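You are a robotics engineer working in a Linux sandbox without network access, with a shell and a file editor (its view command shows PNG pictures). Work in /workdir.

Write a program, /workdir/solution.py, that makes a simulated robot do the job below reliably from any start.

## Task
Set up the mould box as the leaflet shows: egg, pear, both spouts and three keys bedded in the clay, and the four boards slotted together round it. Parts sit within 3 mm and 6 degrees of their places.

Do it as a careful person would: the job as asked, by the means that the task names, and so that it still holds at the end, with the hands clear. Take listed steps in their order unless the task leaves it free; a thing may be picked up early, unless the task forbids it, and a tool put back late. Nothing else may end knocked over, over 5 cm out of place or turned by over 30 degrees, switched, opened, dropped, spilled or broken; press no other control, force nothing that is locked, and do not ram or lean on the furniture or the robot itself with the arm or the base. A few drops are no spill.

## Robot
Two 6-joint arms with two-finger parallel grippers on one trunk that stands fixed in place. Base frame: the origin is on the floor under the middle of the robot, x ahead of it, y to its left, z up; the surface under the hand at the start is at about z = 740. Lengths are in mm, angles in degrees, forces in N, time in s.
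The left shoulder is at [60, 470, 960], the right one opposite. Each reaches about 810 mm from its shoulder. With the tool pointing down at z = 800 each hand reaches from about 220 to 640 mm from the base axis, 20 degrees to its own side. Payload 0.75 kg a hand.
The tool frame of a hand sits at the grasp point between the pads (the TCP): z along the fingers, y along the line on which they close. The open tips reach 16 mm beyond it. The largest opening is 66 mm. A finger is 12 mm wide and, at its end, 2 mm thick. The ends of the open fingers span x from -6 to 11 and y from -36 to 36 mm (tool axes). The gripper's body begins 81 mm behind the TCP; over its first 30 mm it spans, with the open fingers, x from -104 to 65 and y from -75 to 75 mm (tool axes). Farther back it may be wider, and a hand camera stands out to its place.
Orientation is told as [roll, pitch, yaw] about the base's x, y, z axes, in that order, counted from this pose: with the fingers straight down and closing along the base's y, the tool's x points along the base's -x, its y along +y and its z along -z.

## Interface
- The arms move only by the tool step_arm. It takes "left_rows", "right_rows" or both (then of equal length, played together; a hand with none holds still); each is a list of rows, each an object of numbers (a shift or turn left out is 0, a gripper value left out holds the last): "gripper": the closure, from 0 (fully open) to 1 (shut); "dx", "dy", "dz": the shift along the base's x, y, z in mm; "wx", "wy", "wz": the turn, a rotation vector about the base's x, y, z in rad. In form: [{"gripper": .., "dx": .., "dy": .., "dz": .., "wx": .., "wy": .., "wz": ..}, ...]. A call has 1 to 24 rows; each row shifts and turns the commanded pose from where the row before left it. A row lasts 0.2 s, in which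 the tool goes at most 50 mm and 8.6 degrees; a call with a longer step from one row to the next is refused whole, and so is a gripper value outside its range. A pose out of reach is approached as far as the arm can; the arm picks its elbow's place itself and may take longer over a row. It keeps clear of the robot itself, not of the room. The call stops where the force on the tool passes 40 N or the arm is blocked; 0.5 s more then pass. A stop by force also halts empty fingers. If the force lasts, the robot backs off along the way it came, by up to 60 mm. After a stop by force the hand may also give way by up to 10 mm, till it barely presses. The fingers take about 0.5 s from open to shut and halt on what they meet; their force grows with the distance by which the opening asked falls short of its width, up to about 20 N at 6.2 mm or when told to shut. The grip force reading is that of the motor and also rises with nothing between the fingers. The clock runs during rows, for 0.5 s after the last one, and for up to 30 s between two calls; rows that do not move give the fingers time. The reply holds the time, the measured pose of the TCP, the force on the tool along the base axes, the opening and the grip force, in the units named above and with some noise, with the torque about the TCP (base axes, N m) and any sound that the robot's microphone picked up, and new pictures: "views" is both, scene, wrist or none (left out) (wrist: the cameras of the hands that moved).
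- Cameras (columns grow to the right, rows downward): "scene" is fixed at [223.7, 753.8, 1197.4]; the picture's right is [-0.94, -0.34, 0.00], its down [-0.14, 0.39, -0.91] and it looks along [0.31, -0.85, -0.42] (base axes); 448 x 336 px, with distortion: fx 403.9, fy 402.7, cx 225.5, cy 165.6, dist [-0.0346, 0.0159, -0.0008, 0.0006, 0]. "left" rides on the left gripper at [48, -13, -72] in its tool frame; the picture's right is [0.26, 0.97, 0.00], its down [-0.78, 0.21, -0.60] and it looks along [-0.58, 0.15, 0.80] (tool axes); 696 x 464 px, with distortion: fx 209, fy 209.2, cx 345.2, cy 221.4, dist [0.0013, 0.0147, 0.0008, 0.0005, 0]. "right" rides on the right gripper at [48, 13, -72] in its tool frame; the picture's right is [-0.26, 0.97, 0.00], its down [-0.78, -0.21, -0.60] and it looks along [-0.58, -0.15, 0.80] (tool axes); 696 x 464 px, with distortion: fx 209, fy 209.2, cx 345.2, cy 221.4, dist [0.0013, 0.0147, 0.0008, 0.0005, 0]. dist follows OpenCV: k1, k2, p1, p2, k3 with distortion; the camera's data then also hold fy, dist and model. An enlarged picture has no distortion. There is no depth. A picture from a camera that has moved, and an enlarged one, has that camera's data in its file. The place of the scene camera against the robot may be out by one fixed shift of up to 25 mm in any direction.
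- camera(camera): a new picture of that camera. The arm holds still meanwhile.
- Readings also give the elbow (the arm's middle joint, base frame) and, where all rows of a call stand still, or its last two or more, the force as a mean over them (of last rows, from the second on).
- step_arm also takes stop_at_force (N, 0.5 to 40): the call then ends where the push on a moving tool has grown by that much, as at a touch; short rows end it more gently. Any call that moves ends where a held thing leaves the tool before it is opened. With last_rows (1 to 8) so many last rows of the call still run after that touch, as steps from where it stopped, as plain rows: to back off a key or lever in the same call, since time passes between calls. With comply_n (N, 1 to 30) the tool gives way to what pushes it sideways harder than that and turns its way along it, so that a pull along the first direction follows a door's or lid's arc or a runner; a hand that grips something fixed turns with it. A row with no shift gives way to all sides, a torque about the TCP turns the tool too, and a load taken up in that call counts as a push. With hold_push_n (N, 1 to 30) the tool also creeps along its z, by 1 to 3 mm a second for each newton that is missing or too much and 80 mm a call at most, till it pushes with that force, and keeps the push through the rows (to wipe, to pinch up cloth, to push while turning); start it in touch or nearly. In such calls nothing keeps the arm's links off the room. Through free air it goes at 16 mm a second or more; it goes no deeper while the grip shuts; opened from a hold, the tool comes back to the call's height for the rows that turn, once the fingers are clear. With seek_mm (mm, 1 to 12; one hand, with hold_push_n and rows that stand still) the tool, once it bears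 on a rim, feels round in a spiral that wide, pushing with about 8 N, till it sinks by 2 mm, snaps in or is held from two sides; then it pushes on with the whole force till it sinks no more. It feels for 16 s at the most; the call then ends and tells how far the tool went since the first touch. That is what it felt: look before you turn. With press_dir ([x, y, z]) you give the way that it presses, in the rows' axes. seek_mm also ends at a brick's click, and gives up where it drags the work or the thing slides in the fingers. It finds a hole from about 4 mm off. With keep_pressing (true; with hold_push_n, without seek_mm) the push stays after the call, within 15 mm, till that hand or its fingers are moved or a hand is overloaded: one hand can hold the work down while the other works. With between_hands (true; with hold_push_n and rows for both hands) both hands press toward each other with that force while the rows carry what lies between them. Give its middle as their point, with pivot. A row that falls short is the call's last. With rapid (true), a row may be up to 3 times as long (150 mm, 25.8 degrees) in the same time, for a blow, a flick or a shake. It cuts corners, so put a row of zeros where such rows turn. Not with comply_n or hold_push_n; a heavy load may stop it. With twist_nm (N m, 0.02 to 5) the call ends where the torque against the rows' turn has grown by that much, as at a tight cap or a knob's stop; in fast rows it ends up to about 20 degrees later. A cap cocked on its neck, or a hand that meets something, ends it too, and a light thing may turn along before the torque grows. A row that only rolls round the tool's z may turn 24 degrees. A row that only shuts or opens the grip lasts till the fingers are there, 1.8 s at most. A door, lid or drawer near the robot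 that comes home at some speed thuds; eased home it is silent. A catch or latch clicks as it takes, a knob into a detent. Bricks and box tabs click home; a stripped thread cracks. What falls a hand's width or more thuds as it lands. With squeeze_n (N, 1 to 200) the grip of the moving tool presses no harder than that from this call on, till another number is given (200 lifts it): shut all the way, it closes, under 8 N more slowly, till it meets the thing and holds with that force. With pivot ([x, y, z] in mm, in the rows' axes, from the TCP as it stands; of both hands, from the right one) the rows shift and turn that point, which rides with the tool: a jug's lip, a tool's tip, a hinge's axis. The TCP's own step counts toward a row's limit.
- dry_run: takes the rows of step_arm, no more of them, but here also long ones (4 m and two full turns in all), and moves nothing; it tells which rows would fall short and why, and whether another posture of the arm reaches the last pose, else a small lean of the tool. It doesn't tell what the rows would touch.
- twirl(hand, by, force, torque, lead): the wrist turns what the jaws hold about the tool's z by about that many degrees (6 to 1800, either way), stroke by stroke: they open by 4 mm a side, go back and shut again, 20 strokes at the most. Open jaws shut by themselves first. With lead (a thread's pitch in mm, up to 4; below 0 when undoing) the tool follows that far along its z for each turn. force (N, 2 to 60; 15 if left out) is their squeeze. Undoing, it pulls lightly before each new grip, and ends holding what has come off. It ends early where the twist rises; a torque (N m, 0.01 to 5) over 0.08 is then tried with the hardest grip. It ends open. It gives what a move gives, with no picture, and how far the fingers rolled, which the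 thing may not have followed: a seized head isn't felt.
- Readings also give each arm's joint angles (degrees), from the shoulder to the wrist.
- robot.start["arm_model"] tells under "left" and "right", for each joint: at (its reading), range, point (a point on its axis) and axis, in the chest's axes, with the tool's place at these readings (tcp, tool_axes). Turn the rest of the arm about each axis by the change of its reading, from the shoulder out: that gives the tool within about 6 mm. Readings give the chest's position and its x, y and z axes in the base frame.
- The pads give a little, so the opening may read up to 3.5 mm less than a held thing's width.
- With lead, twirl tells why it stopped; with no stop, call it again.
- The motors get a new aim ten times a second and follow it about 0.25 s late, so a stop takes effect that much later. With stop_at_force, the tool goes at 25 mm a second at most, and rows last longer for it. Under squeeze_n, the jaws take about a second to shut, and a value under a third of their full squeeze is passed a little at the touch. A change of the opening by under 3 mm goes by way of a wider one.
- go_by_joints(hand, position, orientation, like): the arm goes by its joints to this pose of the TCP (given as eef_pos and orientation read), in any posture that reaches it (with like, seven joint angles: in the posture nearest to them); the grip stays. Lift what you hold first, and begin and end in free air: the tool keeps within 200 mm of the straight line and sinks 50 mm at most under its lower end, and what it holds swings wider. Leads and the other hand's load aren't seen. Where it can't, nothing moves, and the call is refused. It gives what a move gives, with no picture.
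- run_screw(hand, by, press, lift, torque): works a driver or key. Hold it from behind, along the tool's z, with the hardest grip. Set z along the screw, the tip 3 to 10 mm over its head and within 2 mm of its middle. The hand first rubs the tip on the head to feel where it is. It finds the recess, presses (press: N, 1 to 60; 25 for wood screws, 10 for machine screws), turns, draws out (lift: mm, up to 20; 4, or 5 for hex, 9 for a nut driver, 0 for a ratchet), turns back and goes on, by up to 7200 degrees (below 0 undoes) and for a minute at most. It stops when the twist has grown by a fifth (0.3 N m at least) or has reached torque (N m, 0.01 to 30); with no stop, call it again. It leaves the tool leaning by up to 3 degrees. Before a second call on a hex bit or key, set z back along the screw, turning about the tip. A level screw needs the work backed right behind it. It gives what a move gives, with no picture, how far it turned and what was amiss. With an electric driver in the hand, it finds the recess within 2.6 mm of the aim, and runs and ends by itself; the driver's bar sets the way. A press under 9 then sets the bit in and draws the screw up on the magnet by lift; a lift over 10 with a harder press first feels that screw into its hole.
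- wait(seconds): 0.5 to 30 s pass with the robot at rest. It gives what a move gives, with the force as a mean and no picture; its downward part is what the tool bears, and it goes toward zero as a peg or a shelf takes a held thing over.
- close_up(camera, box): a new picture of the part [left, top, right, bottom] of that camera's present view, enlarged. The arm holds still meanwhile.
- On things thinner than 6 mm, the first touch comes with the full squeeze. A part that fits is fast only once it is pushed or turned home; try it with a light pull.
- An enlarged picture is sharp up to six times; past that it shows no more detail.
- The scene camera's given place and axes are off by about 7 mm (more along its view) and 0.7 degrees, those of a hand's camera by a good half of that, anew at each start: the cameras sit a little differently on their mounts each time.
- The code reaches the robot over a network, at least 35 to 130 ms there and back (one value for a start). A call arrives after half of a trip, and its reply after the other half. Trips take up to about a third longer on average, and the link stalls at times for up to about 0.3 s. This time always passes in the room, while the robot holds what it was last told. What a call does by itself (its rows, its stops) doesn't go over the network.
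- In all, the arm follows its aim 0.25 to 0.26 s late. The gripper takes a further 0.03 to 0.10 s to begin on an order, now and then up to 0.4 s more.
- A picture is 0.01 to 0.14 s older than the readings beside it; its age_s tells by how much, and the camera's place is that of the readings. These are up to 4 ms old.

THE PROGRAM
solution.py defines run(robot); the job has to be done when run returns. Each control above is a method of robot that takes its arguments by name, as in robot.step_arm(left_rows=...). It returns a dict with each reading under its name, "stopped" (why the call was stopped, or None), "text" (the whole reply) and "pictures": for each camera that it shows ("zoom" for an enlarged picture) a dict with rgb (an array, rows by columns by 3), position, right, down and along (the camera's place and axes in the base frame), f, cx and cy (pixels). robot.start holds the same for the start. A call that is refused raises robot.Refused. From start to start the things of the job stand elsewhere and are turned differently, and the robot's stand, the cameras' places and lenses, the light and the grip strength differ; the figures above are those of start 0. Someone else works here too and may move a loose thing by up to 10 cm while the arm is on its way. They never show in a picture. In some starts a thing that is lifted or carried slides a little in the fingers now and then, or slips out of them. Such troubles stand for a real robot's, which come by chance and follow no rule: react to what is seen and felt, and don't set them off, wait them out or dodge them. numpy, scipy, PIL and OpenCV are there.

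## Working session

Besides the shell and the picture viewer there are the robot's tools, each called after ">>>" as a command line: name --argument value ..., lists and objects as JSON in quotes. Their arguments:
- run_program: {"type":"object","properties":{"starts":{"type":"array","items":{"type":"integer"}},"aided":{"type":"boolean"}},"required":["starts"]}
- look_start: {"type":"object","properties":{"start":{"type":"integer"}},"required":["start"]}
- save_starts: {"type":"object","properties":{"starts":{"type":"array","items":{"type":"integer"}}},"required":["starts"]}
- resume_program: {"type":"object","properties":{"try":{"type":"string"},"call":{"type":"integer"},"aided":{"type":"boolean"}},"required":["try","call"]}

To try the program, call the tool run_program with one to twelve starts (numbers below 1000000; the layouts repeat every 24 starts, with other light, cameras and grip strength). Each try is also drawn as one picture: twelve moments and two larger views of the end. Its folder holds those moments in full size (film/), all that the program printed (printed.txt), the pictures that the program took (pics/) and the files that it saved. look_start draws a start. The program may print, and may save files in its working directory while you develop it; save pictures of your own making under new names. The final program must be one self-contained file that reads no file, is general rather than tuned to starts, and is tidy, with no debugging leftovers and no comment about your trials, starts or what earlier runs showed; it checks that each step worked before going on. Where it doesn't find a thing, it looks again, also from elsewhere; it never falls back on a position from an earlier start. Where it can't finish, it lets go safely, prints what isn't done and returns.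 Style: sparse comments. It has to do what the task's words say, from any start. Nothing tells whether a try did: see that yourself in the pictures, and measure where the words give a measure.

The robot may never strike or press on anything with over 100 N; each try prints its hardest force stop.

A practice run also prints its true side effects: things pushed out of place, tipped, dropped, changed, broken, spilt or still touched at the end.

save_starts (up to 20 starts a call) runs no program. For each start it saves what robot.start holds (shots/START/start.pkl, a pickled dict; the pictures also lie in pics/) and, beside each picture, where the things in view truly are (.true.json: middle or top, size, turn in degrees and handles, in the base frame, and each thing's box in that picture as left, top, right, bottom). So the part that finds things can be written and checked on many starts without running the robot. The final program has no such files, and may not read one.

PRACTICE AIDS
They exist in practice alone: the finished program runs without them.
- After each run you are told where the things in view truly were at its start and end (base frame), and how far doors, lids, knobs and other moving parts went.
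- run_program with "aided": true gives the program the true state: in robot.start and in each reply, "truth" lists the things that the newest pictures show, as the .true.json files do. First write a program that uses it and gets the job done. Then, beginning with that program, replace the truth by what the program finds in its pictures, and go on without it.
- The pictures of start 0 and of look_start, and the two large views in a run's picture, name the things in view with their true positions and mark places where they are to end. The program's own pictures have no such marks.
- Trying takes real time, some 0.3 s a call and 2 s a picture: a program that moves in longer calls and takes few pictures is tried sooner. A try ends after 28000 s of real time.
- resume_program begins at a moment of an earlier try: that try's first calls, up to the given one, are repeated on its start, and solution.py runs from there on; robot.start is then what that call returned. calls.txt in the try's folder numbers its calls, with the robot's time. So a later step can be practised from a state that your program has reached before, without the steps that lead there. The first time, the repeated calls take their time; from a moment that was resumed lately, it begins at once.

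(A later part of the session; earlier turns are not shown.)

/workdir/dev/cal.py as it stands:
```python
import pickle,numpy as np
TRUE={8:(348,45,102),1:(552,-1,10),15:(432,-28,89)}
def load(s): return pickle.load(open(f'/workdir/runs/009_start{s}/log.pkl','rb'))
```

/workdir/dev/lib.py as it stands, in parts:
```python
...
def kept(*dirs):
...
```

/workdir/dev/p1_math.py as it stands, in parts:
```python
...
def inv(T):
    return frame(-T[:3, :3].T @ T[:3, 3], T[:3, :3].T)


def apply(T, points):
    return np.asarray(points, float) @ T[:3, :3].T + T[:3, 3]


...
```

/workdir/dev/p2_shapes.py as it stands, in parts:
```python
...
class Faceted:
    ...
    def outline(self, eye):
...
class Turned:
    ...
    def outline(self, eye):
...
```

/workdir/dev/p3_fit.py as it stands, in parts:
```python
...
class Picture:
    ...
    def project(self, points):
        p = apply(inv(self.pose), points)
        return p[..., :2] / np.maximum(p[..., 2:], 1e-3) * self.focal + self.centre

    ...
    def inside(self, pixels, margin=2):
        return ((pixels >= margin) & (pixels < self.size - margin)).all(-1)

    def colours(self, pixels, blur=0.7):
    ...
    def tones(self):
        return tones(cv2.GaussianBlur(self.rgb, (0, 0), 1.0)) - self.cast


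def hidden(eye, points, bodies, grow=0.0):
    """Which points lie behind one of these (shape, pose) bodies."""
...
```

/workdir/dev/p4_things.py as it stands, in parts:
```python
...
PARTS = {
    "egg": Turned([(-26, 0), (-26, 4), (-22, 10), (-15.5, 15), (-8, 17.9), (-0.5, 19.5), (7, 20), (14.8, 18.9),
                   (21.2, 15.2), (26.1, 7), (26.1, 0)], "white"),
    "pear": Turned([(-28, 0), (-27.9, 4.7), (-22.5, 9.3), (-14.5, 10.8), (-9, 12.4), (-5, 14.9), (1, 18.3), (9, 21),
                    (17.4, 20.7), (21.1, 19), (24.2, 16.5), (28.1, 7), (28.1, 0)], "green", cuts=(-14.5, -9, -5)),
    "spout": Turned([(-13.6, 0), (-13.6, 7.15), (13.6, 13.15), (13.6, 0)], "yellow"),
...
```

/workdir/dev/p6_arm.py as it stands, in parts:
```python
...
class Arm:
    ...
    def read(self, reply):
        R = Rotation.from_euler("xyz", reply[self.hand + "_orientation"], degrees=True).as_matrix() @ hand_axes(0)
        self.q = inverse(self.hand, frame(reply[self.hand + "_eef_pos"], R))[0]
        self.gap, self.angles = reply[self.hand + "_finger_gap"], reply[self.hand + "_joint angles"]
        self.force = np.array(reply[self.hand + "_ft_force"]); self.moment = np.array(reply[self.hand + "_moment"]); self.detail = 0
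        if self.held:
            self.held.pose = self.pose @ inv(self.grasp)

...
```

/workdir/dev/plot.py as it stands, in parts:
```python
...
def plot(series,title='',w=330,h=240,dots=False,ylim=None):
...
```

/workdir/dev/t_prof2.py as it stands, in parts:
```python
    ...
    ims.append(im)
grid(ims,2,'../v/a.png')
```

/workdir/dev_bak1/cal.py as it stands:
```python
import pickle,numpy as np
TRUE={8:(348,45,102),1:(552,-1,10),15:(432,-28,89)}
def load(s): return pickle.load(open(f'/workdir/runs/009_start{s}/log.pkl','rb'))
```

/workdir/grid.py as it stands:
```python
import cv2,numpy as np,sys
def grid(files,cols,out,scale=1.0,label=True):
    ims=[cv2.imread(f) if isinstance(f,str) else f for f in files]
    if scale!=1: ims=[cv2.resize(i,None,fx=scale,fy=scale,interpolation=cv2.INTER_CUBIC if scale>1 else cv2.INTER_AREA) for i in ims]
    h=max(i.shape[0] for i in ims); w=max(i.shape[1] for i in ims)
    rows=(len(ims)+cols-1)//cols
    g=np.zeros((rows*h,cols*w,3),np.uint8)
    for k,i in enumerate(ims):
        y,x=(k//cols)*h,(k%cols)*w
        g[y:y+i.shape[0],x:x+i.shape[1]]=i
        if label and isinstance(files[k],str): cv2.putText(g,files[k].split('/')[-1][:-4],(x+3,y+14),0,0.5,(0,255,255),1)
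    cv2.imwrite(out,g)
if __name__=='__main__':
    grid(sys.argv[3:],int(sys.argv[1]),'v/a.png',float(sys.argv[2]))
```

```bash
cd /workdir; ./L 025_start47 "plan|lower|set |TROUBLE|slid|rack [01]|held pear|part pear|refit pear" 0 9999 190 | grep -v "draw" | awk '!(/set [0-6] .* True/)'
```

```text
 39 73 rack 0.89 2335.03 [ 553. 278.2 740.5 -0.3 -0.1 -113.1]
 42 82 part pear 1.00 195.28 [592.4 57.5 757. ] 115.39 18.74
 49 95 === plan 0 egg right cost 3.99 1 at [ 457.4 -224.5 776. ] lean 29 to -41 camx -175
 68 131 lower True miss ([-1.3, -1.8, 6.3], (0.6091439323291723)) [0.1 0.6 0.2] [-0.1 0.8 0.9] F [-1.7 -2. 3.2]
 74 136 === plan 1 pear left cost 8.46 1 at [583.6 68.1 771.5] lean 29 to -33 camx 101
 79 150 part pear 0.95 175.41 [592.1 57.3 756.8] 112.79 20.95
 79 150 refit pear [592.1 57.3 756.8]
 85 160 held pear 1 0.78 221.00 gap 40.00 at [-4.1 0.7 22.5] axis [0.568, -0.056, -0.821] shift [-0.5 0.1 0.8 -1.1 1.7 -4.6] one [0.1 0. 0. ] 0.66
 89 165 TROUBLE the pear doesn't show in the hand
 91 170 held pear 1 0.60 217.00 gap 40.00 at [-3.8 0.8 22.4] axis [0.559, -0.065, -0.827] shift [ 0.2 -0. -0.1 -0.1 0.6 -0.7] one [ 0.1 -0.1 -0.1] 0.89
 96 180 lower True miss None [1.1 0.9 0.8] [1.5 0.2 0.9] F [-2.9 3.5 2.1]
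101 188 === plan 1 pear left cost 3.74 1 at [246.6 101.1 771.1] lean 20 to 148 camx -141
104 198 part pear 0.81 179.59 [227.5 88. 758.5] 20.25 18.18
104 198 refit pear [227.5 88. 758.5]
112 214 TROUBLE the pear doesn't show in the hand
115 221 held pear 1 0.52 144.11 gap 40.00 at [13.7 -0.2 16. ] axis [-0.876, 0.013, -0.482] shift [-0. -0. -2.1 0. -0.7 -0.7] one [0. 0. 0.] 0.85
118 227 lower True miss None [-0.4 -1.1 0.3] [-0.3 -1.2 2.1] F [-0.2 1.3 7. ]
123 235 === plan 1 pear left cost 3.56 1 at [244.9 95. 771.6] lean 8 to -180 camx 180
125 237 part pear 0.64 175.19 [229.4 95.1 758.4] -0.79 17.92
125 237 TROUBLE the pear is not where it was
136 253 part pear 0.00 162.83 [708.3 290.6 757.1] 1.81 20.05
156 296 part pear 0.81 178.31 [230.1 94.5 758.4] 0.49 18.48
156 296 === plan 1 pear left cost 3.51 1 at [246.1 95.2 772.6] lean 10 to -159 camx 179
159 307 part pear 0.47 196.04 [242.2 87.4 757.4] 120.84 21.60
159 307 refit pear [229.3 94.9 758.9]
165 318 held pear 1 0.56 132.50 gap 40.00 at [14.9 -0.2 17.5] axis [-0.866, 0.01, -0.499] shift [ 0.3 -0.1 -1.4 0. -1.8 -0.8] one [ 0. -0. -0.1] 1.88
169 324 held pear 2 0.82 208.53 gap 40.00 at [15. -0.3 17.2] axis [-0.865, 0.015, -0.502] shift [ 0.1 0. -0.4 0. -0.2 -0.3] one [-0. -0. -0.] 0.17
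177 340 lower True miss ([-0.4, 3.2, 10.8], (0.4548517904267927)) [-0.2 0.6 0.9] [-0.7 0.7 0.3] F [-2.3 0.2 1.1]
183 344 === plan 2 spout right cost 3.58 1 at [ 426.5 -291.4 788.4] lean 15 to -3 camx -166
207 388 lower True miss ([0.6, 0.2, -0.6], (0.18498919063877173)) [ 0.3 0.1 -1.5] [0.2 1.5 0.7] F [0.7 0.2 0.2]
213 393 set 2 spout False 0.98 off [-0.2 2.2 -0.6] turn 0.58 2
221 414 lower True miss None [1.1 1.4 0.1] [ 0.2 1.9 -1.8] [ 0.2 1.5 -1.9] F [-0.3 -0.1 2.1]
221 414 slide left at [379.1 88.2 802. ] lean 15 to -91 camx 165 to [373.2 73.5 803.9] gap 0.00
223 416 slid ([1.3, 2.3, -1.2], [-3.3, 3.9, 1.4]) ([1.1, 1.1, -0.4], [-2.4, 3.4, 1. ]) gap 0.00
229 421 === plan 3 spout right cost 4.18 1 at [ 451.4 -401.4 789. ] lean 15 to 28 camx -168
254 466 lower False miss ([-0.2, -1.4, -0.2], (2.1443923272910985)) [0.7 0.4 4.4] [0.4 0.9 5.1] F [ 0.9 3.5 -0.5]
268 486 lower True miss ([-0.8, 0.2, -3.2], (0.8891842571478138)) [1. 0.6 2. ] F [-4. -6.8 0.9]
274 491 set 3 spout False 0.84 off [ 0.4 12.2 -1.9] turn 5.39 2
281 510 lower True miss None [1.1 0.1 1.6] [0.8 0.7 2.1] F [ 0.4 -1.1 1.7]
281 510 slide left at [438.7 75.2 806. ] lean 15 to -89 camx 166 to [428.9 52.1 803.9] gap 0.00
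284 514 slid ([0.9, 0.1, 1.2], [-4.6, 4.3, 1.2]) ([3.9, 3.7, 2.2], [-4.9, 6.2, 3. ]) ([3.7, 3.4, 2.2], [-1.9, 5.3, 3. ]) gap 0.00
290 519 set 3 spout False 0.97 off [ 0.6 3.8 -0.9] turn 0.71 2
296 529 lower True miss None [0.1 1. 0.3] [0.9 1. 1.4] [0.1 1.5 0.9] F [ 1. -0.6 1.3]
296 529 slide left at [435.6 68. 804.8] lean 15 to -91 camx 165 to [429.1 51.7 803.9] gap 0.00
298 532 slid ([2.7, 2.1, 1.7], [-3.4, 5. , 1.8]) ([2.5, 1.8, 1.7], [-2. , 4.3, 2.9]) gap 0.00
304 536 === plan 4 key right cost 0.71 1 at [ 305.2 -170.4 765.2] lean 15 to 124 camx 124
325 574 lower True miss ([0.2, -0.6, -0.9], (0.4626125269904421)) [-0.4 0.4 2. ] [-0.4 0.7 2.2] F [-0.6 -2.9 5.9]
331 579 === plan 5 key right cost 0.58 1 at [ 607.5 -214.8 767. ] lean 15 to 46 camx 44
355 617 lower True miss ([-0.8, 0.4, -0.7], (0.3069821396906968)) [-0.6 0.5 1.4] [-0.5 -0.3 0.6] F [-0.1 -0.1 1.5]
361 622 === plan 6 key right cost 1.35 1 at [ 670. -271.8 765.5] lean 25 to 4 camx 4
383 665 lower True miss ([-0.3, -0.3, -1.4], (0.2713262541985485)) [-0.6 -0.3 -0.8] [-0.4 -0.6 0.9] F [-3. -3.7 4.8]
406 697 slide left at [490.4 306. 825.2] lean 0 to -26 camx -113 to [455.5 320.9 825.2] gap 8.80
410 704 slid ([0.7, -1. , 0.7], [6.2, -2. , -1.4]) ([0.8, 0.2, 1.1], [5.7, -2. , -1.3]) ([1.1, 0.1, 1.9], [6.1, -2.6, -2.2]) ([0.1, 0.3, 1.3], [3., -2., -2.]) gap 9.00
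415 709 === plan 7 long left cost 0.00 1 at [541.3 278.9 824. ] lean 0 to 0 camx 67
445 763 lower True miss ([0.3, -0.2, 0.8], (0.48406497732387327)) [-0.6 0.6 1.1] [ 0. -0.2 -0.3] [-0.4 0.5 -1.8] [ 0.2 2.2 -1.9] [ 1. 1.4 -0.5] [ 0.4 0.2 -0.1] [ 0.5 -0.1 0.8] F [-1.4 1.7 5.
450 768 set 7 long True 0.74 off [ 0. -0.2 1.4] turn 0.21 2
450 768 === plan 8 long left cost 0.72 1 at [459.9 326.9 823. ] lean 21 to -112 camx -113
480 841 lower True miss ([0. , -1. , 2.3], (0.2932306649275009)) [-0.6 -0.9 0.2] [-0.9 -1.1 1.4] [-0.6 -1.8 2.4] [-2.6 -3.8 1.2] [-3.8 -2.1 1.3] [-1.9 -1.2 0.3] [-2.6 -1. 1.2] F [-1.1 2.9 3.
485 846 set 8 long True 0.78 off [ 0. -1.2 1.5] turn 0.59 2
485 846 === plan 9 short left cost 3.72 1 at [493. 292. 819.5] lean 35 to 67 camx 67
523 926 lower True miss ([0.5, -0.2, 0.2], (0.40269680368993044)) [ 0.1 -0.3 0.7] [-0. -0.6 1.1] [ 0.3 -0.9 0.9] [ 0.3 -0.1 0.4] [-0.1 0.1 -0.3] [-0. 0.2 -0.8] [-0. 0.1 -0.2] [-0.6 -0. 0.1] 
528 930 set 9 short True 0.80 off [1.2 0. 0.7] turn 0.72 2
528 930 === plan 10 short left cost 0.37 1 at [577.7 263.6 824. ] lean 0 to 0 camx 67
564 1007 lower True miss ([0.8, -0.6, 1.2], (0.21098399196181422)) [-0.7 0.4 1.3] [-0.6 0.5 0.5] [ 0.9 -0.1 0.1] [ 0.1 0. -0. ] [ 0.4 -0.4 -0.3] [ 0. -0.7 0.9] [-0. -0.8 0.2] [ 0.9 -0.6 0.7]
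569 1011 set 10 short True 0.93 off [-1.9 1.2 0.1] turn 1.01 2
574 1022 set 8 long True 0.75 off [ 0.2 -1.4 -0. ] turn 1.33 2
574 1022 set 9 short True 0.91 off [ 0.7 -0.3 0.2] turn 1.25 2
574 1022 set 7 long True 0.87 off [-0. -0.3 0.1] turn 0.31 2
574 1022 set 10 short True 0.97 off [-0.2 0.3 0.2] turn 0.30 2
576 1022 set 2 spout False 0.77 off [ 1.3 3.1 -0.4] turn 0.98 2
581 1022 TROUBLE no hand can push there
585 1027 set 2 spout False 0.90 off [ 1.9 2.8 -0.4] turn 0.66 2
585 1027 TROUBLE no hand can push there
```

```bash
cd /workdir; ./L 025_start26 "lower|held|arrive|mould" 560 665 330 | sed 's/trim.*//; s/axis.*shift/shift/' | awk '!/mould/ || NR%1==0' | grep -v mould | head -40; ls runs/025_start26 | grep -E "o(58|59|64|66)" | tr '\n' ' '; python3 grid.py 4 0.68 runs/025_start47/o085_held0.jpg runs/025_start47/o115_held0.jpg runs/025_start47/o125_pear.jpg runs/025_start47/o159_pear.jpg runs/025_start26/o583_held0.jpg runs/025_start26/o583_held1.jpg runs/025_start26/o649_set0_10.jpg runs/025_start47/o576_set0_2.jpg
```

```text
563 929 held short 1 0.92 159.99 gap 8.10 at [-1.5 -0.6 39.5] shift [ 1. 0.2 -2.1 0.4 0.9 -0.2] one [-0.4 -0.4 0.4] 0.45
569 946 held short 2 0.89 942.48 gap 8.10 at [-1.2 -0.2 36. ] shift [ 0.4 -0.2 -3.4 -1.1 -0.3 -0.6] one [ 0.1 -0.1 -1.3] 0.25
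573 956 arrive True [ 1.1 -0.1 0.1] [ 0.9 -0.7 0.8] [ 0.7 -0.1 2. ] [0.7 0.4 0.8] way [-1. 1. 1. -1. -1. 1.] 
575 956 held short 2 0.89 915.15 gap 8.10 at [-0.4 -0.7 33.6] shift [ 0.6 -0.8 -2.4 -0.8 0.6 0.3] one [-0. 3.5 5.5] 1.03
581 971 arrive True [-0.1 1. -1.2] [ 1. -1. 1.3] [1. 0.5 0.7] [0.4 0.1 1.4] way [-1. 1. 1. -1. -1. 1.] 
583 971 held short 2 0.88 914.29 gap 8.10 at [-0.6 -0.7 34.2] shift [-0.2 0.1 0.6 0.2 -0.2 0. ] one [-0.2 -0.3 -2.3] 0.82
591 984 lower False miss ([0.6, 0.1, 0.9], (0.2992875413672402)) [0.2 0.1 1. ] [-0. 0.2 0.9] [-0.1 0.4 0.1] [ 0.5 0.3 -0.9] [ 0.4 0.4 -1.5] [1.7 0.3 1.6] [2.7 0.8 1.2] [ 2.8 -0.4 7.8] F [ 0.9 2.8 11.5]
594 988 held short 2 0.84 958.03 gap 8.10 at [-1.9 -0.1 37.3] shift [-1.4 1.1 3.7 1.4 -0.6 -0.6] one [ 0.1 -0.2 -0.3] 0.83
595 992 arrive True [-0.7 -0.1 0.1] way [ 1. 1. 1. -1. -1. 1.] 
597 992 held short 2 0.89 937.14 gap 8.10 at [-1. -0.3 36.2] shift [-0.5 0.6 2.6 0.5 -0.3 -0.1] one [-0.1 -0. -1. ] 0.41
606 1007 lower False miss ([-0.2, -0.8, 1.5], (1.1002831298616507)) [ 0.2 -0.5 0.2] [0.3 0.1 0.8] [ 0.5 0.3 -1.1] [ 0.1 0.7 -0.9] [ 0.2 -0.1 0.4] [-0.1 -0. 1.9] [ 0.9 -0.4 4.2] [2.1 0.4 2.3] [ 2.3 -0.3 7.8] F [-0.3 1.9 12.2]
609 1011 held short 2 0.89 934.33 gap 8.10 at [-0.2 -0.3 36.3] shift [ 0.3 0.6 2.7 0.7 -0.4 -0.2] one [-0.2 0.5 -0.9] 0.67
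610 1015 arrive True [-0.3 -0.2 0.6] way [ 1. 1. 1. -1. -1. 1.] 
612 1015 held short 2 0.86 943.58 gap 8.10 at [-1.2 -0.1 37.8] shift [-0.6 1. 4.3 0.9 -0.7 -0.3] one [-0.1 0.3 0.2] 0.46
621 1030 lower False miss ([-0.9, 0.5, -1.4], (0.32442518119206115)) [0. 0.3 0.3] [ 0.1 0.3 -1.3] [-0.7 -0.5 0.3] [-0.5 -0.3 0.2] [-0.5 -0.3 0.8] [ 0.6 -0.3 -0.8] [1.3 0. 0.1] [2.2 0.4 0.4] [ 1.9 -0.3 6.8] F [-0.2 4. 8.5]
624 1034 held short 2 0.81 961.01 gap 8.10 at [-2.2 0.2 39.1] shift [-1.5 1.5 5.6 1.7 -0.9 -0.8] one [0.2 0.2 1.1] 1.21
630 1048 arrive True [-0.9 0.4 -3.3] [ 0.6 -1.2 1.5] [-1.2 0.1 -1.2] [-0.5 -0.3 1.2] way [ 1. 1. 1. -1. -1. 1.] 
632 1048 held short 2 0.89 949.18 gap 8.10 at [-1.4 0.1 38.7] shift [-0.8 1.2 5.1 1. -0.7 -0.4] one [0.1 0.5 0.7] 0.44
644 1067 lower True miss ([-0.1, -1. , 2. ], (0.7741824611122042)) [-0.1 -0.4 1.7] [ 0.1 -0.2 -1.2] [ 0. -0.6 1.4] [0.4 0.2 1.8] [ 0.7 -0. 1. ] [ 0.9 -0.3 0.7] [0.6 0.4 0.4] [1.7 0.5 0.8] [ 1.2 0.8 -0.1] [1.1 0.6 0.6] [0.8 0.9 0.1] [0.5 0.6 2.4] F [-1.3 -0.6 4. ]
656 1087 arrive True [2.3 0.1 0.5] [1.7 1.2 0.7] [-0.1 0. 0.4] way [-1. 1. -1. -1. -1. -1.] 
660 1093 held short 1 0.75 141.21 gap 8.10 at [-5.2 -0.3 37.5] shift [-1.7 -0.5 1. -0.5 -0.8 -0.1] one [-0.1 0.4 0.2] 0.32
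664 1100 held short 2 0.87 933.88 gap 8.10 at [-5.2 0. 37.1] shift [-0.6 0.2 -0.5 -0.1 1.2 -0.6] one [-0.1 0.4 -0.7] 0.56
665 1104 TROUBLE the left arm stopped: stopped in row 8 (left hand): the held thing left the tool; the commanded pose is now the measured one
o582_mould.jpg o583_held0.jpg o583_held1.jpg o583_mould.jpg o593_mould.jpg o594_held0.jpg o594_held1.jpg o594_mould.jpg o596_mould.jpg o597_held0.jpg o597_held1.jpg o597_mould.jpg o648_mould.jpg o649_mould.jpg o649_set0_10.jpg o660_held0.jpg o663_mould.jpg o664_held0.jpg o664_held1.jpg o664_mould.jpg 
```

View /workdir/v/a.png

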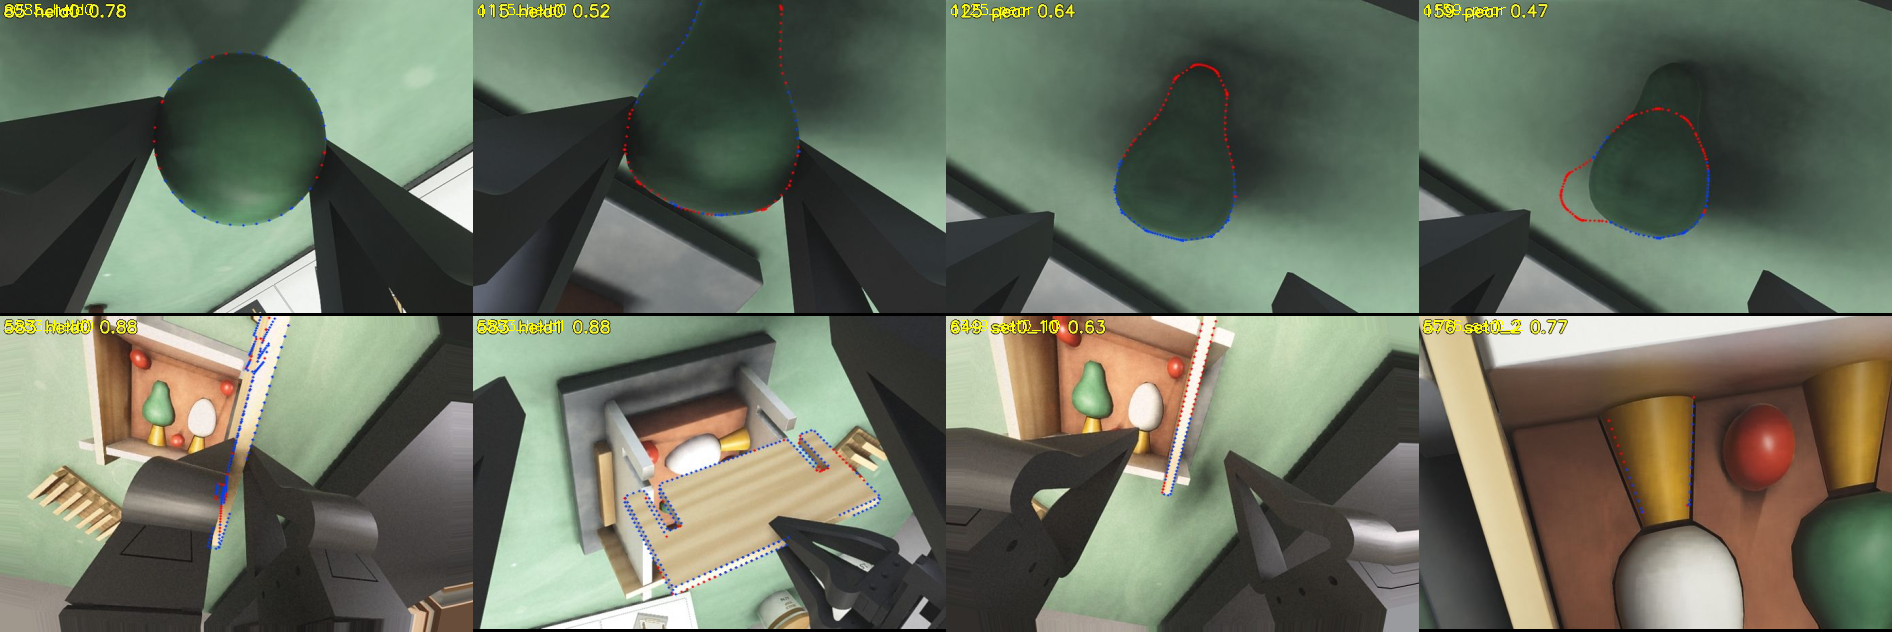

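```bash
cd /workdir; ./L 025_start41 "part|draw|plan|TROUB|rack" 0 236 150 | head -48;  echo; ./L 025_start26 "mould" 645 649; echo; ./L 025_start37 "plan|deliv|held|TROUB|lower|set " 100 200 170; echo;  ./L 025_start30 "plan|deliv|held|TROUB|lower|set |refit|part" 235 310 170
```

```text
 40 72 rack 0.78 2171.57 [485.9 167.8 740.6 -0.3 0. -60.9]
 41 72 part egg 0.53 162.77 [ 440.1 -368.8 759.1] 97.05 17.53
 42 72 part egg 0.30 85.31 [449.1 47.9 759.1] 38.28 17.09
 43 72 part egg 0.11 132.97 [ 510.4 -124. 759.2] 77.53 16.83
 44 72 part egg 0.28 169.80 [ 593.5 -146.7 777.5] -171.34 16.48
 45 72 part pear 0.97 180.71 [ 590.4 -423.9 759.7] -164.26 18.99
 46 72 part spout 1.00 116.96 [ 517.4 -299.4 774.7] -0.61 -1.27
 47 72 part spout 1.00 115.94 [ 516.7 -410.3 775.2] -0.87 -0.49
 50 89 part key 0.77 74.53 [393.3 -68.6 752.8] 101.48 89.97
 51 89 part key 0.74 95.95 [ 366. -304. 755.4] -179.49 89.94
 52 89 part key 0.99 75.49 [ 344.9 -152.9 752.6] 93.21 89.85
 59 107 part egg 0.34 124.05 [668.9 47.9 759.1] 0.37 19.07
 65 120 part egg 0.23 171.00 [ 687.3 -151.5 776.9] -170.46 17.06
 67 126 part egg 0.10 154.57 [ 203.6 -345.5 759.1] -69.59 16.73
 85 174 part egg 0.19 123.56 [662.5 51.3 776.7] 172.74 17.05
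 88 182 part egg 0.21 165.59 [ 750. -181.8 759. ] 25.17 18.42
 89 182 part egg 0.67 50.28 [ 669.4 -150.1 777.3] 5.93 17.26
 89 182 draw mould 0 0.00 0 56.28
 89 182 draw mould 38 0.00 34 56.28
 89 182 draw mould 38 -20.00 36 56.28
 89 182 draw mould 38 20.00 36 56.28
 89 182 draw mould 80 0.00 39 56.28
 89 182 draw mould 80 -20.00 101 56.28
 89 182 draw mould 80 20.00 11 30.09
 89 182 draw mould 120 0.00 46 30.09
 89 182 draw mould 120 -20.00 138 30.09
 89 182 draw mould 120 20.00 18 30.09
 89 182 TROUBLE no egg was found
 95 196 part egg 1.00 158.41 [ 439.8 -363.6 762.7] -66.35 18.89
 95 196 === plan 0 egg right cost 29.22 37 at [ 441.7 -374.3 773.6] lean 24 to 69 camx 126
 97 203 part egg 0.95 158.11 [ 440.6 -363.1 762.9] -66.64 15.36
111 225 === plan 0 egg right cost 19.36 37 at [ 398.5 -217.2 769.4] lean 52 to -86 camx 86
113 233 part egg 0.91 169.10 [ 398.9 -218.3 760.7] -89.83 13.12
135 267 === plan 1 pear right cost 16.73 37 at [ 581.3 -430.3 774.3] lean 20 to 76 camx -174
137 275 part pear 0.85 191.95 [ 592.7 -421.3 761.4] -166.16 19.43
153 305 === plan 1 pear right cost 11.30 37 at [ 397.9 -223. 767.6] lean 41 to -60 camx -60
155 314 part pear 0.94 169.39 [ 389.4 -213.9 757.7] -56.46 19.51
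165 329 TROUBLE a pose is out of the right arm's reach
176 349 === plan 1 pear right cost 11.48 37 at [ 400.8 -219.9 767.5] lean 41 to -36 camx -28
178 356 part pear 1.00 169.19 [ 398.7 -220.2 757.8] -32.78 17.91
201 389 === plan 2 spout right cost 22.64 37 at [ 506.8 -297.4 785. ] lean 42 to -14 camx 10
203 396 part spout 0.99 116.40 [ 515.2 -299.7 775.3] -0.22 -0.52
228 428 TROUBLE no hand can push there
232 431 TROUBLE no hand can push there
236 433 TROUBLE no hand can push there

648 1072 mould left 0.69 1566.21 [ 0.2 0.4 0.3 0.1 0.7 -0.4]
649 1072 mould right 0.55 3103.69 [ 6.4 1.5 3.7 -0.1 1.1 0.2]

105 214 held egg 2 0.84 242.00 gap 38.30 at [-3.6 0.4 8.5] axis [0.87, -0.012, 0.493] shift [-1. -0. 0.4 0. 0.4 -0.6] one [ 0. 0. -0.1] 0.29
109 223 lower True miss ([0.9, 3. , 5.7], (1.0545735583331548)) [0.4 0.5 0. ] [ 0.6 -0.1 0.5] F [-1.3 -0.4 0.1]
115 228 set 0 egg True 0.94 off [-0.2 0.2 0.5] turn 2.40 2
115 228 === plan 1 pear right cost 8.90 1 at [ 381.2 -148.4 770.9] lean 25 to -136 camx -146
124 247 held pear 1 0.81 185.33 gap 40.60 at [-10.7 0.2 5.4] axis [0.991, -0.008, 0.135] shift [-0.8 0.1 0.1 0. -0.8 -0.4] one [-0. -0. -0.4] 1.01
124 247 TROUBLE the pear can't be put down as it is held
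125 249 delivery station 20 of 36 raised 0.00 at [ 334.6 -194.1 766.7] lean 28 to -120 camx -121
127 252 held pear 1 0.87 187.28 gap 40.30 at [-10.7 0.2 5.6] axis [0.992, -0.006, 0.124] shift [0.1 0.1 0.1 0. 0.7 0.1] one [ 0. -0. -0.1] 0.18
130 258 lower True miss None [ 2. -1. -1.5] [-0.2 1.5 1. ] F [-4. -4.2 5.3]
135 265 === plan 1 pear right cost 6.10 1 at [ 338.6 -189.6 767.6] lean 41 to -120 camx -120
143 278 held pear 1 0.86 166.31 gap 40.00 at [-8.1 0.2 7.6] axis [0.936, -0.016, 0.352] shift [ 0.4 0.1 -0.1 0. 0.5 -0.7] one [-0. 0.1 0.1] 0.51
143 278 delivery station 0 of 1 raised 8.52 at [570.8 -89.7 796. ] lean 21 to 12 camx -6
148 285 held pear 2 0.67 279.38 gap 40.00 at [-8.4 0.3 8.2] axis [0.946, -0.029, 0.323] shift [-0.1 -0.1 0.2 0. 1.7 -0.8] one [ 0. -0.1 0.8] 1.19
152 294 lower True miss ([1. , -0.8, 6. ], (1.8998528699814825)) [-0.1 0.4 1.1] [0.1 0.4 2.1] F [1.3 0.8 0.7]
158 299 set 1 pear True 0.86 off [ 0.2 -0. 1.1] turn 2.51 2
158 299 === plan 2 spout right cost 12.02 37 at [ 410.5 -318. 786.5] lean 31 to -15 camx 12
165 317 TROUBLE the right arm stopped: stopped in row 4 (right hand): the held thing left the tool; the commanded pose is now the measured one

235 411 set 3 spout False 0.99 off [-0.1 10.7 -2.2] turn 1.17 2
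241 424 lower True miss None [ 0.1 -0.5 1.9] [0.3 0.8 1.1] [-0.4 0.9 2.5] F [0.2 0.1 0.2]
250 432 set 3 spout True 1.00 off [-0.2 -1.1 0.3] turn 1.32 2
250 432 === plan 4 key right cost 2.24 1 at [ 390.8 -301.8 762.2] lean 35 to -76 camx -76
253 440 part key 0.87 82.20 [ 391.8 -310.1 754.7] -64.12 89.60
253 440 refit support 0.87 82.20
253 440 refit key [ 391.8 -310.1 754.7]
259 451 held key 1 0.85 49.94 gap 17.40 at [ 2.4 -0. 12.4] axis [0.571, 0.004, -0.821] shift [ 0.1 0. -0.9 0. -0. 0.2] one [ 0. 0. -0.1] 2.79
259 451 delivery station 0 of 1 raised 1.71 at [522.9 6.9 798.8] lean 35 to 30 camx 31
264 458 held key 2 0.91 101.77 gap 17.30 at [ 2. -0.1 13. ] axis [0.569, 0.005, -0.822] shift [-0.5 -0.1 0.6 0. 0.1 0.1] one [-0. -0.1 0.5] 0.85
269 463 held key 2 0.92 105.58 gap 17.30 at [ 1.8 -0.1 13.3] axis [0.569, 0.007, -0.822] shift [-0.6 -0.1 0.9 0. 0.1 0.2] one [-0. -0.2 0.9] 0.58
271 466 lower True miss ([-0.1, 0.2, -0. ], (0.4877228437081724)) [0.9 0.4 0.2] [0.6 0.5 0.8] F [ 0.2 -2. 2.2]
277 470 set 4 key True 0.99 off [0.3 0.5 0.5] turn 1.08 2
277 470 === plan 5 key right cost 5.18 1 at [ 422.8 -441.8 762.1] lean 40 to 76 camx 76
281 487 part key 0.92 79.60 [ 425.5 -432.6 755.4] 76.23 89.57
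281 487 refit support 0.92 79.60
281 487 refit key [ 425.5 -432.6 755.4]
288 499 held key 1 0.85 57.80 gap 17.60 at [ 1.6 -0.2 18.6] axis [0.357, 0.037, -0.933] shift [-2. -0.2 5.1 1. 7.2 2.8] one [-0.1 0.4 -1.1] 3.29
288 499 TROUBLE the key can't be put down as it is held
289 502 delivery station 13 of 39 raised 0.00 at [ 397.5 -235.4 769.8] lean 21 to 113 camx 119
291 505 held key 1 0.87 58.63 gap 17.60 at [ 2.2 -0.4 17.2] axis [0.359, 0.036, -0.933] shift [ 0.6 -0.3 -1.4 -0. -0.1 -0.1] one [0. 0. 1.] 1.65
294 511 lower True miss None [ 0.8 0.7 -1.2] [1.6 0.6 1.5] F [-2.3 -2.8 7.9]
299 520 === plan 5 key right cost 5.19 1 at [ 391.1 -217.7 762. ] lean 40 to -84 camx -84
302 528 part key 0.87 107.13 [ 384.9 -214.5 751.9] 117.87 5.59
302 528 refit support 0.87 107.13
302 528 refit key [ 384.9 -214.5 751.9]
302 528 TROUBLE the key has moved
```

```bash
cd /workdir; ./L 025_start26 "mould" 565 665 | tr '\n' ';'; python3 grid.py 3 0.9 runs/025_start26/o582_mould.jpg runs/025_start26/o583_mould.jpg runs/025_start26/o649_mould.jpg runs/025_start41/o041_egg.jpg runs/025_start30/o288_held0.jpg runs/025_start41/o051_key.jpg; cat dev/p2_shapes.py | sed -n 1,146p
```

```text
568 946 mould left 0.64 1448.11 [ 0.9 -0. 1. -0.7 0.8 -0.1];569 946 mould right 0.65 2354.70 [ 2.2 -0.4 -0.9 -0.4 0.3 -0. ];574 956 mould left 0.63 1479.06 [-0.4 0.1 1.5 -0.6 0.9 -0. ];575 956 mould right 0.63 2376.60 [ 4.2 0.3 2.6 0.1 -1.2 -0.1];582 971 mould left 0.64 1476.47 [-0.2 0.1 1.3 -0.6 0.9 0. ];583 971 mould right 0.62 2357.63 [ 5.4 0.6 4.8 0.1 -0.9 -0.1];593 988 mould left 0.64 1463.19 [ 0. -0.1 0.7 -0.5 0.1 0.3];594 988 mould right 0.62 2324.57 [ 5.9 1.2 3.7 0.2 0.7 -0.1];596 992 mould left 0.63 1501.74 [-0. -0.1 0.6 -0.5 0.1 -0. ];597 992 mould right 0.66 2312.54 [ 6. 0.9 6.6 0.3 -1.2 -0.2];608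 1011 mould left 0.63 1450.40 [-0. 0.1 -0. -0.4 -0.1 0.1];609 1011 mould right 0.66 2318.34 [ 6.3 0.8 7. 0.2 -1.2 -0.2];611 1015 mould left 0.61 1472.67 [ 0.1 -0.2 0.3 -0.4 -0.1 0. ];612 1015 mould right 0.66 2304.79 [ 6. 1. 6.9 0.2 -0.8 -0.2];623 1034 mould left 0.62 1475.73 [ 0.2 -0.2 -0.1 -0.8 -0.4 -0.2];624 1034 mould right 0.62 2255.95 [ 6.1 1.9 4.4 -0.1 0.7 -0.2];631 1048 mould left 0.62 1493.67 [ 0. 0.2 -0.3 -0.8 -0.4 0.1];632 1048 mould right 0.65 2312.65 [ 6. 1.2 7.4 -0.2 -0.9 -0.3];648 1072 mould left 0.69 1566.21 [ 0.2 0.4 0.3 0.1 0.7 -0.4];649 1072 mould right 0.55 3103.69 [ 6.4 1.5 3.7 -0.1 1.1 0.2];663 1100 mould left 0.61 1400.40 [-0.8 0.5 -1.3 -0.4 0.3 0.1];664 1100 mould right 0.67 2390.11 [ 2.3 -1. -1.3 -0.4 -0.4 -0.1];

# ------------------------------------------------------------------ shapes

BORDER, CREASE, RIM = range(3)


def corners(x, y, z):
    return np.array(list(itertools.product(x, y, z)), float)


def hull(points):
    """Outward planes of a convex piece."""
    planes = ConvexHull(points).equations
    return planes[np.unique(np.round(planes, 3) + 0.0, axis=0, return_index=True)[1]]


def depth_outside(planes, points):
    return (points @ planes[:, :-1].T + planes[:, -1]).max(-1)


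def along_line(a, b, spacing):
    count = max(1, int(round(norm(b - a) / spacing)))
    return a + np.outer((np.arange(count) + 0.5) / count, b - a)


class Faceted:
    """A body known by its straight edges and the convex pieces that it is made of.

    Edges that face along `stress` count for more when a fit is judged."""

    stress = np.zeros(3)

    def __init__(self):
        self.rows, self.pieces, self.tips = [], [], []

    def edge(self, a, b, face, other, material, spacing=4.0, rim=False):
        a, b = np.array(a, float), np.array(b, float)
        for p in along_line(a, b, spacing):
            self.rows.append(np.r_[p, unit(b - a), face, other, MATERIALS.index(material), rim, spacing])

    def piece(self, points):
        self.pieces.append(hull(points))
        self.tips += list(points)

    def prism(self, polygon, axes, low, high, material, spacing=4.0, skip=lambda p: False):
        """Edges of an anticlockwise polygon, drawn out along the third of the axes."""
        u, v, w = axes
        ring = [a * u + b * v for a, b in polygon]
        sides = [unit(np.cross(b - a, np.cross(u, v))) for a, b in zip(ring, ring[1:] + ring[:1])]
        for i, (a, b) in enumerate(zip(ring, ring[1:] + ring[:1])):
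            for level, cap in ((low, -w), (high, w)):
                if not skip((a + b) / 2 + level * w):
                    self.edge(a + level * w, b + level * w, cap, sides[i], material, spacing)
            if angle(sides[i - 1], sides[i]) > 20 * DEG:
                self.edge(a + low * w, a + high * w, sides[i - 1], sides[i], material, spacing)

    def convex(self, points, material, spacing=4.0):
        self.piece(points)
        planes = self.pieces[-1]
        on = abs(points @ planes[:, :3].T + planes[:, 3]) < 0.02
        for i, j in itertools.combinations(range(len(planes)), 2):
            ends = points[on[:, i] & on[:, j]]
            if len(ends) == 2:
                self.edge(*ends, planes[i, :3], planes[j, :3], material, spacing)

    def hollow(self, path, level, material, spacing=3.0):
        """The rim of a hollow in a top face, running anticlockwise."""
        path = [np.r_[p, level] for p in path]
        for a, b in zip(path, path[1:]):
            self.edge(a, b, Z, unit(np.cross(Z, b - a)), material, spacing, rim=True)

    def include(self, other, pose):
        R = pose[:3, :3]
        for row in other.rows:
            self.rows.append(np.r_[apply(pose, row[:3]), (row[3:12].reshape(3, 3) @ R.T).ravel(), row[12:]])
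        self.pieces += [np.c_[p[:, :3] @ R.T, p[:, 3] - p[:, :3] @ R.T @ pose[:3, 3]] for p in other.pieces]
        self.tips += list(apply(pose, other.tips))
        return self

    def edges(self):
        return np.array(self.rows)

    def size(self):
        return norm(np.array(self.tips)).max()

    def distance(self, points):
        return np.min([depth_outside(planes, points) for planes in self.pieces], 0)

    def outline(self, eye):
        e = self.edges
        points, view = e[:, :3], unit(e[:, :3] - eye)
        first, second = -(view * e[:, 6:9]).sum(1), -(view * e[:, 9:12]).sum(1)
        rim, across = e[:, 13] > 0, np.cross(e[:, 3:6], view)
        outward = np.where(rim[:, None], -e[:, 9:12], e[:, 6:9] + e[:, 9:12])
        kind = np.where(rim, RIM, np.where(np.minimum(first, second) > 0.04, CREASE, BORDER))
        keep = (np.where(rim, first, np.maximum(first, second)) > 0.1) & (norm(across) > 0.25)
        normals = unit(across) * np.sign((across * outward).sum(1))[:, None]
        return points[keep], normals[keep], e[keep, 12].astype(int), kind[keep], (e[:, 14] * norm(across))[keep]


class Turned:
    """A body of revolution about z, from its profile of (z, radius) corners."""

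    stress = np.zeros(3)

    def __init__(self, profile, material, cuts=()):
        self.profile, self.material = np.array(profile, float), MATERIALS.index(material)
        steps = np.diff(self.profile, axis=0)
        slopes = np.arctan2(-steps[:, 1], steps[:, 0])
        path = []
        for i, slope in enumerate(slopes):
            path += [(*p, slope) for p in along_line(self.profile[i], self.profile[i + 1], 2.0)]
            if i + 1 < len(slopes) and slopes[i + 1] > slope + 0.3:
                path += [(*self.profile[i + 1], s) for s in np.linspace(slope, slopes[i + 1], 6)]
        z, r, slope = np.array(path).T[:, :, None]
        turn = np.linspace(0, 2 * np.pi, 41)
        self.points = np.stack([r * np.cos(turn), r * np.sin(turn), z + 0 * turn], -1)
        self.normals = np.stack([np.cos(slope) * np.cos(turn), np.cos(slope) * np.sin(turn), np.sin(slope) + 0 * turn], -1)
        ring = np.arange(12) * np.pi / 6
        rings = np.array([(r * np.cos(t), r * np.sin(t), z) for z, r in self.profile for t in ring])
        bounds = [-99, *cuts, 99]
        self.pieces = [hull(rings[(rings[:, 2] >= a) & (rings[:, 2] <= b)]) for a, b in zip(bounds, bounds[1:])]
        self.tips, self.size = rings, norm(rings).max()
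        self.section = hull(np.r_[self.profile, self.profile * [1, -1]])

    def radius(self, z):
        return np.interp(z, *self.profile.T)

    def distance(self, points):
        return depth_outside(self.section, np.stack([points[..., 2], norm(points[..., :2])], -1))

    def outline(self, eye):
        facing = (unit(self.points - eye) * self.normals).sum(-1)
        both = np.concatenate([self.points, self.normals], -1)
        found = []
        for a, b in ((np.s_[:-1, :-1], np.s_[1:, :-1]), (np.s_[:, :-1], np.s_[:, 1:])):
            crossing = facing[a] * facing[b] < 0
            t = (facing[a][crossing] / (facing[a] - facing[b])[crossing])[:, None]
            found.append(both[a][crossing] * (1 - t) + both[b][crossing] * t)
        found = np.concatenate(found)
        points, normals = found[:, :3], unit(found[:, 3:])
        crowd = (norm(points[:, None] - points) < 3).sum(1)
        return points, normals, np.full(len(points), self.material), np.full(len(points), BORDER), 6.0 / crowd
```

View /workdir/v/a.png

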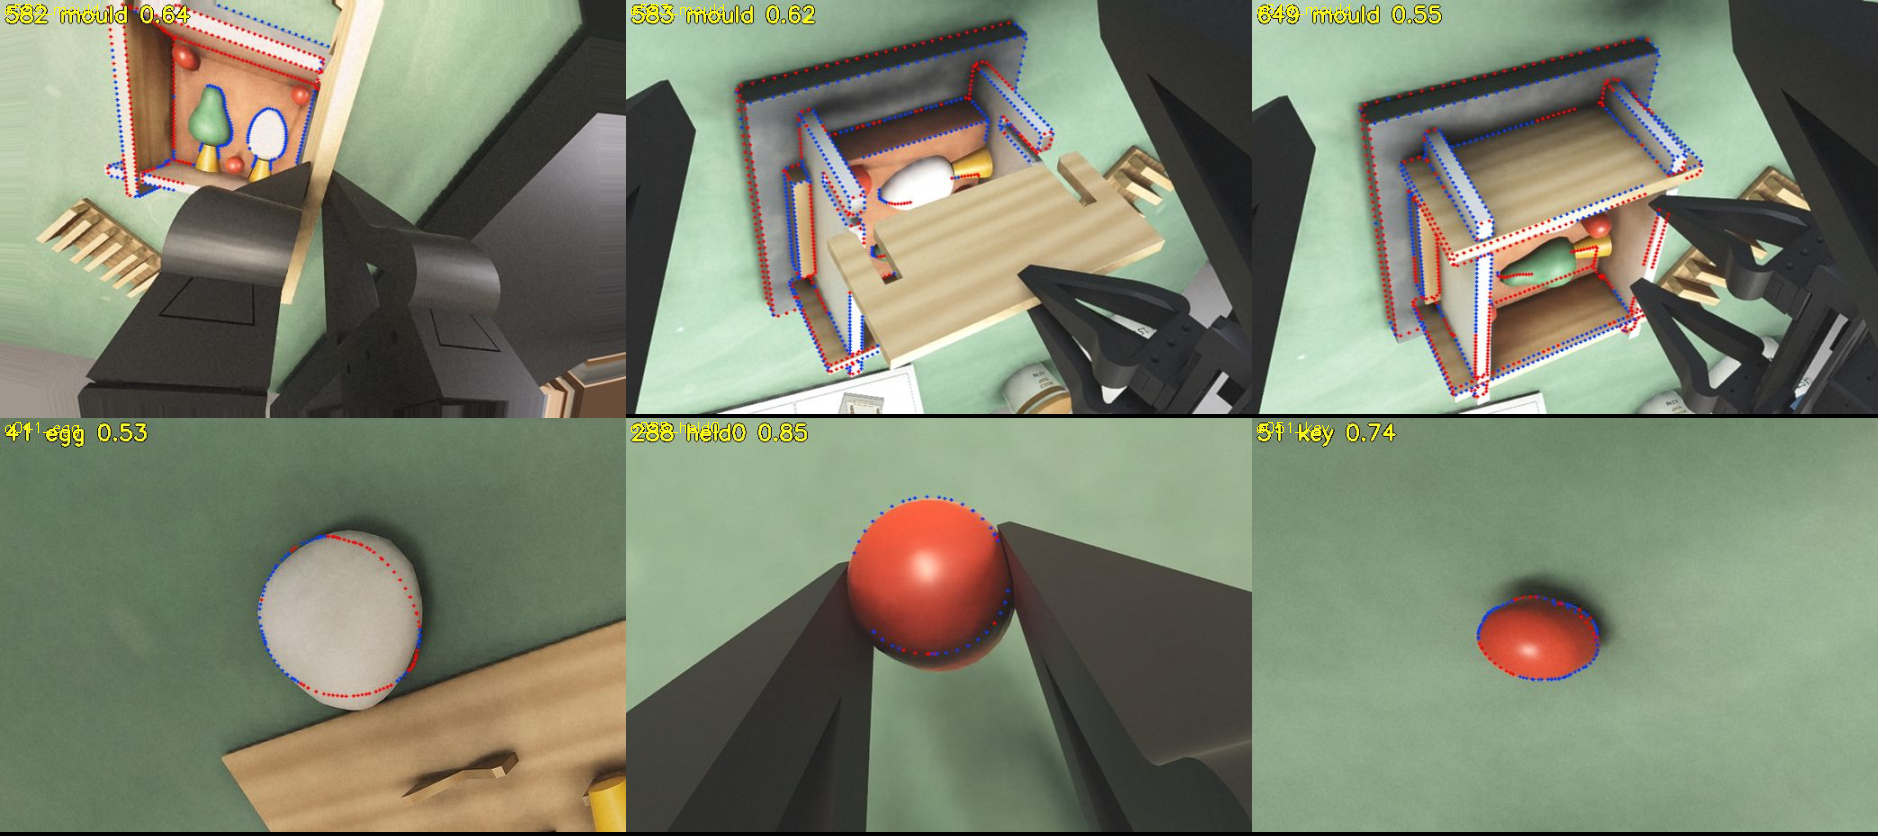

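```bash
cd /workdir/dev; cat > t_dark.py <<'EOF'
from lib import *
import matplotlib; matplotlib.use('Agg'); import matplotlib.pyplot as plt
fig,ax=plt.subplots(3,4,figsize=(19,10))
for d in ['025_start%d'%s for s in (25,26,30,37,41,42,46,47)]:
    acc={k:[] for k in ('pear','key','spout','table')}
    for _,what,kind,n,views,pose,mould,things in kept(d):
        if kind not in ('pear','key','spout') or what!='held': continue
        v=views[0]; sh=PARTS[kind]
        pts,nrm,*_=sh.outline(apply(inv(pose),v.eye)); P=apply(pose,pts); N=nrm@pose[:3,:3].T
        for name,off in ((kind,-1.5),(kind,-3),('table',3)):
            Q=P+off*N; px=v.project(Q); ok=v.inside(px)&~hidden(v.eye,Q,v.blockers,2)
            if name=='table' and len(views)>1: continue
            if ok.any(): acc[name].append(tones(v.colours(px[ok],2))-v.cast)
    for i,k in enumerate(acc):
        if acc[k]:
            t=np.concatenate(acc[k])
            ax[0,i].plot(t[:,2],t[:,0],'.',ms=2); ax[1,i].plot(t[:,2],t[:,1],'.',ms=2); ax[0,i].set_title(k+' warmth'); ax[1,i].set_title('green')
            u=t[t[:,2]<70]; ax[2,i].plot(u[:,0],u[:,1],'.',ms=2)
for a in ax.ravel(): a.grid()
plt.tight_layout(); plt.savefig('../v/a.png',dpi=80)
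EOF
python3 t_dark.py
```

```text
Traceback (most recent call last):
  File "/workdir/dev/t_dark.py", line 2, in <module>
    import matplotlib; matplotlib.use('Agg'); import matplotlib.pyplot as plt
    ^^^^^^^^^^^^^^^^^
ModuleNotFoundError: No module named 'matplotlib'
```

```bash
cd /workdir/dev; python3 - <<'EOF'
s=open('t_dark.py').read()
s=s.replace("import matplotlib; matplotlib.use('Agg'); import matplotlib.pyplot as plt\nfig,ax=plt.subplots(3,4,figsize=(19,10))\n","ALL={}\n")
s=s[:s.index("    for i,k in enumerate(acc):")]+'''    for k in acc: ALL.setdefault(k,[]).extend(acc[k])
for k,t in ALL.items():
    t=np.concatenate(t); print(k)
    for a,b in ((0,25),(25,32),(32,40),(40,50),(50,65),(65,85),(85,120),(120,170),(170,256)):
        u=t[(t[:,2]>=a)&(t[:,2]<b)]
        if len(u)>15: print('  ',a,b,len(u),'warm',np.percentile(u[:,0],[10,50,90]),'green',np.percentile(u[:,1],[10,50,90]))
'''
open('t_dark.py','w').write(s)
EOF
python3 t_dark.py
```

```text
pear
   25 32 53 warm [-0.01 -0.    0.02] green [0.04 0.12 0.14]
   32 40 121 warm [-0.04 -0.02  0.  ] green [0.12 0.2  0.28]
   40 50 329 warm [-0.04 -0.02  0.02] green [0.24 0.31 0.4 ]
   50 65 925 warm [-0.06 -0.03  0.  ] green [0.35 0.43 0.52]
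   65 85 1892 warm [-0.07 -0.02  0.02] green [0.43 0.54 0.63]
   85 120 2624 warm [-0.08 -0.04 -0.01] green [0.54 0.64 0.7 ]
   120 170 2183 warm [-0.08 -0.03  0.01] green [0.62 0.7  0.74]
   170 256 602 warm [-0.06 -0.03 -0.01] green [0.6  0.71 0.75]
key
   40 50 16 warm [0.32 0.35 0.39] green [-0.35 -0.3  -0.26]
   50 65 27 warm [0.45 0.58 0.65] green [-0.52 -0.5  -0.32]
   65 85 60 warm [0.52 0.66 0.77] green [-0.58 -0.52 -0.41]
   85 120 311 warm [0.77 0.94 1.08] green [-0.73 -0.66 -0.56]
   120 170 1387 warm [1.01 1.14 1.26] green [-0.8  -0.76 -0.66]
   170 256 7887 warm [1.14 1.29 1.38] green [-0.81 -0.72 -0.62]
spout
   32 40 52 warm [0.14 0.27 0.35] green [0.03 0.05 0.07]
   40 50 143 warm [0.18 0.34 0.5 ] green [0.06 0.1  0.16]
   50 65 176 warm [0.37 0.51 0.66] green [0.1  0.16 0.31]
   65 85 486 warm [0.53 0.71 0.85] green [0.14 0.22 0.4 ]
   85 120 842 warm [0.75 0.92 1.12] green [0.2  0.35 0.48]
   120 170 1483 warm [0.89 1.16 1.33] green [0.34 0.5  0.66]
   170 256 3604 warm [0.89 1.35 1.59] green [0.45 0.75 0.94]
table
   32 40 47 warm [-0.02 -0.01  0.03] green [0.02 0.11 0.15]
   40 50 46 warm [-0.03 -0.01  0.02] green [0.04 0.16 0.2 ]
   50 65 179 warm [-0.04  0.    0.06] green [0.2  0.27 0.34]
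   65 85 328 warm [-0.05  0.01  0.28] green [0.19 0.33 0.36]
   85 120 607 warm [-0.02  0.01  0.53] green [0.06 0.34 0.37]
   120 170 1186 warm [-0.01  0.01  0.57] green [0.02 0.35 0.38]
   170 256 1123 warm [-0.    0.02  1.03] green [-0.48  0.32  0.37]
```

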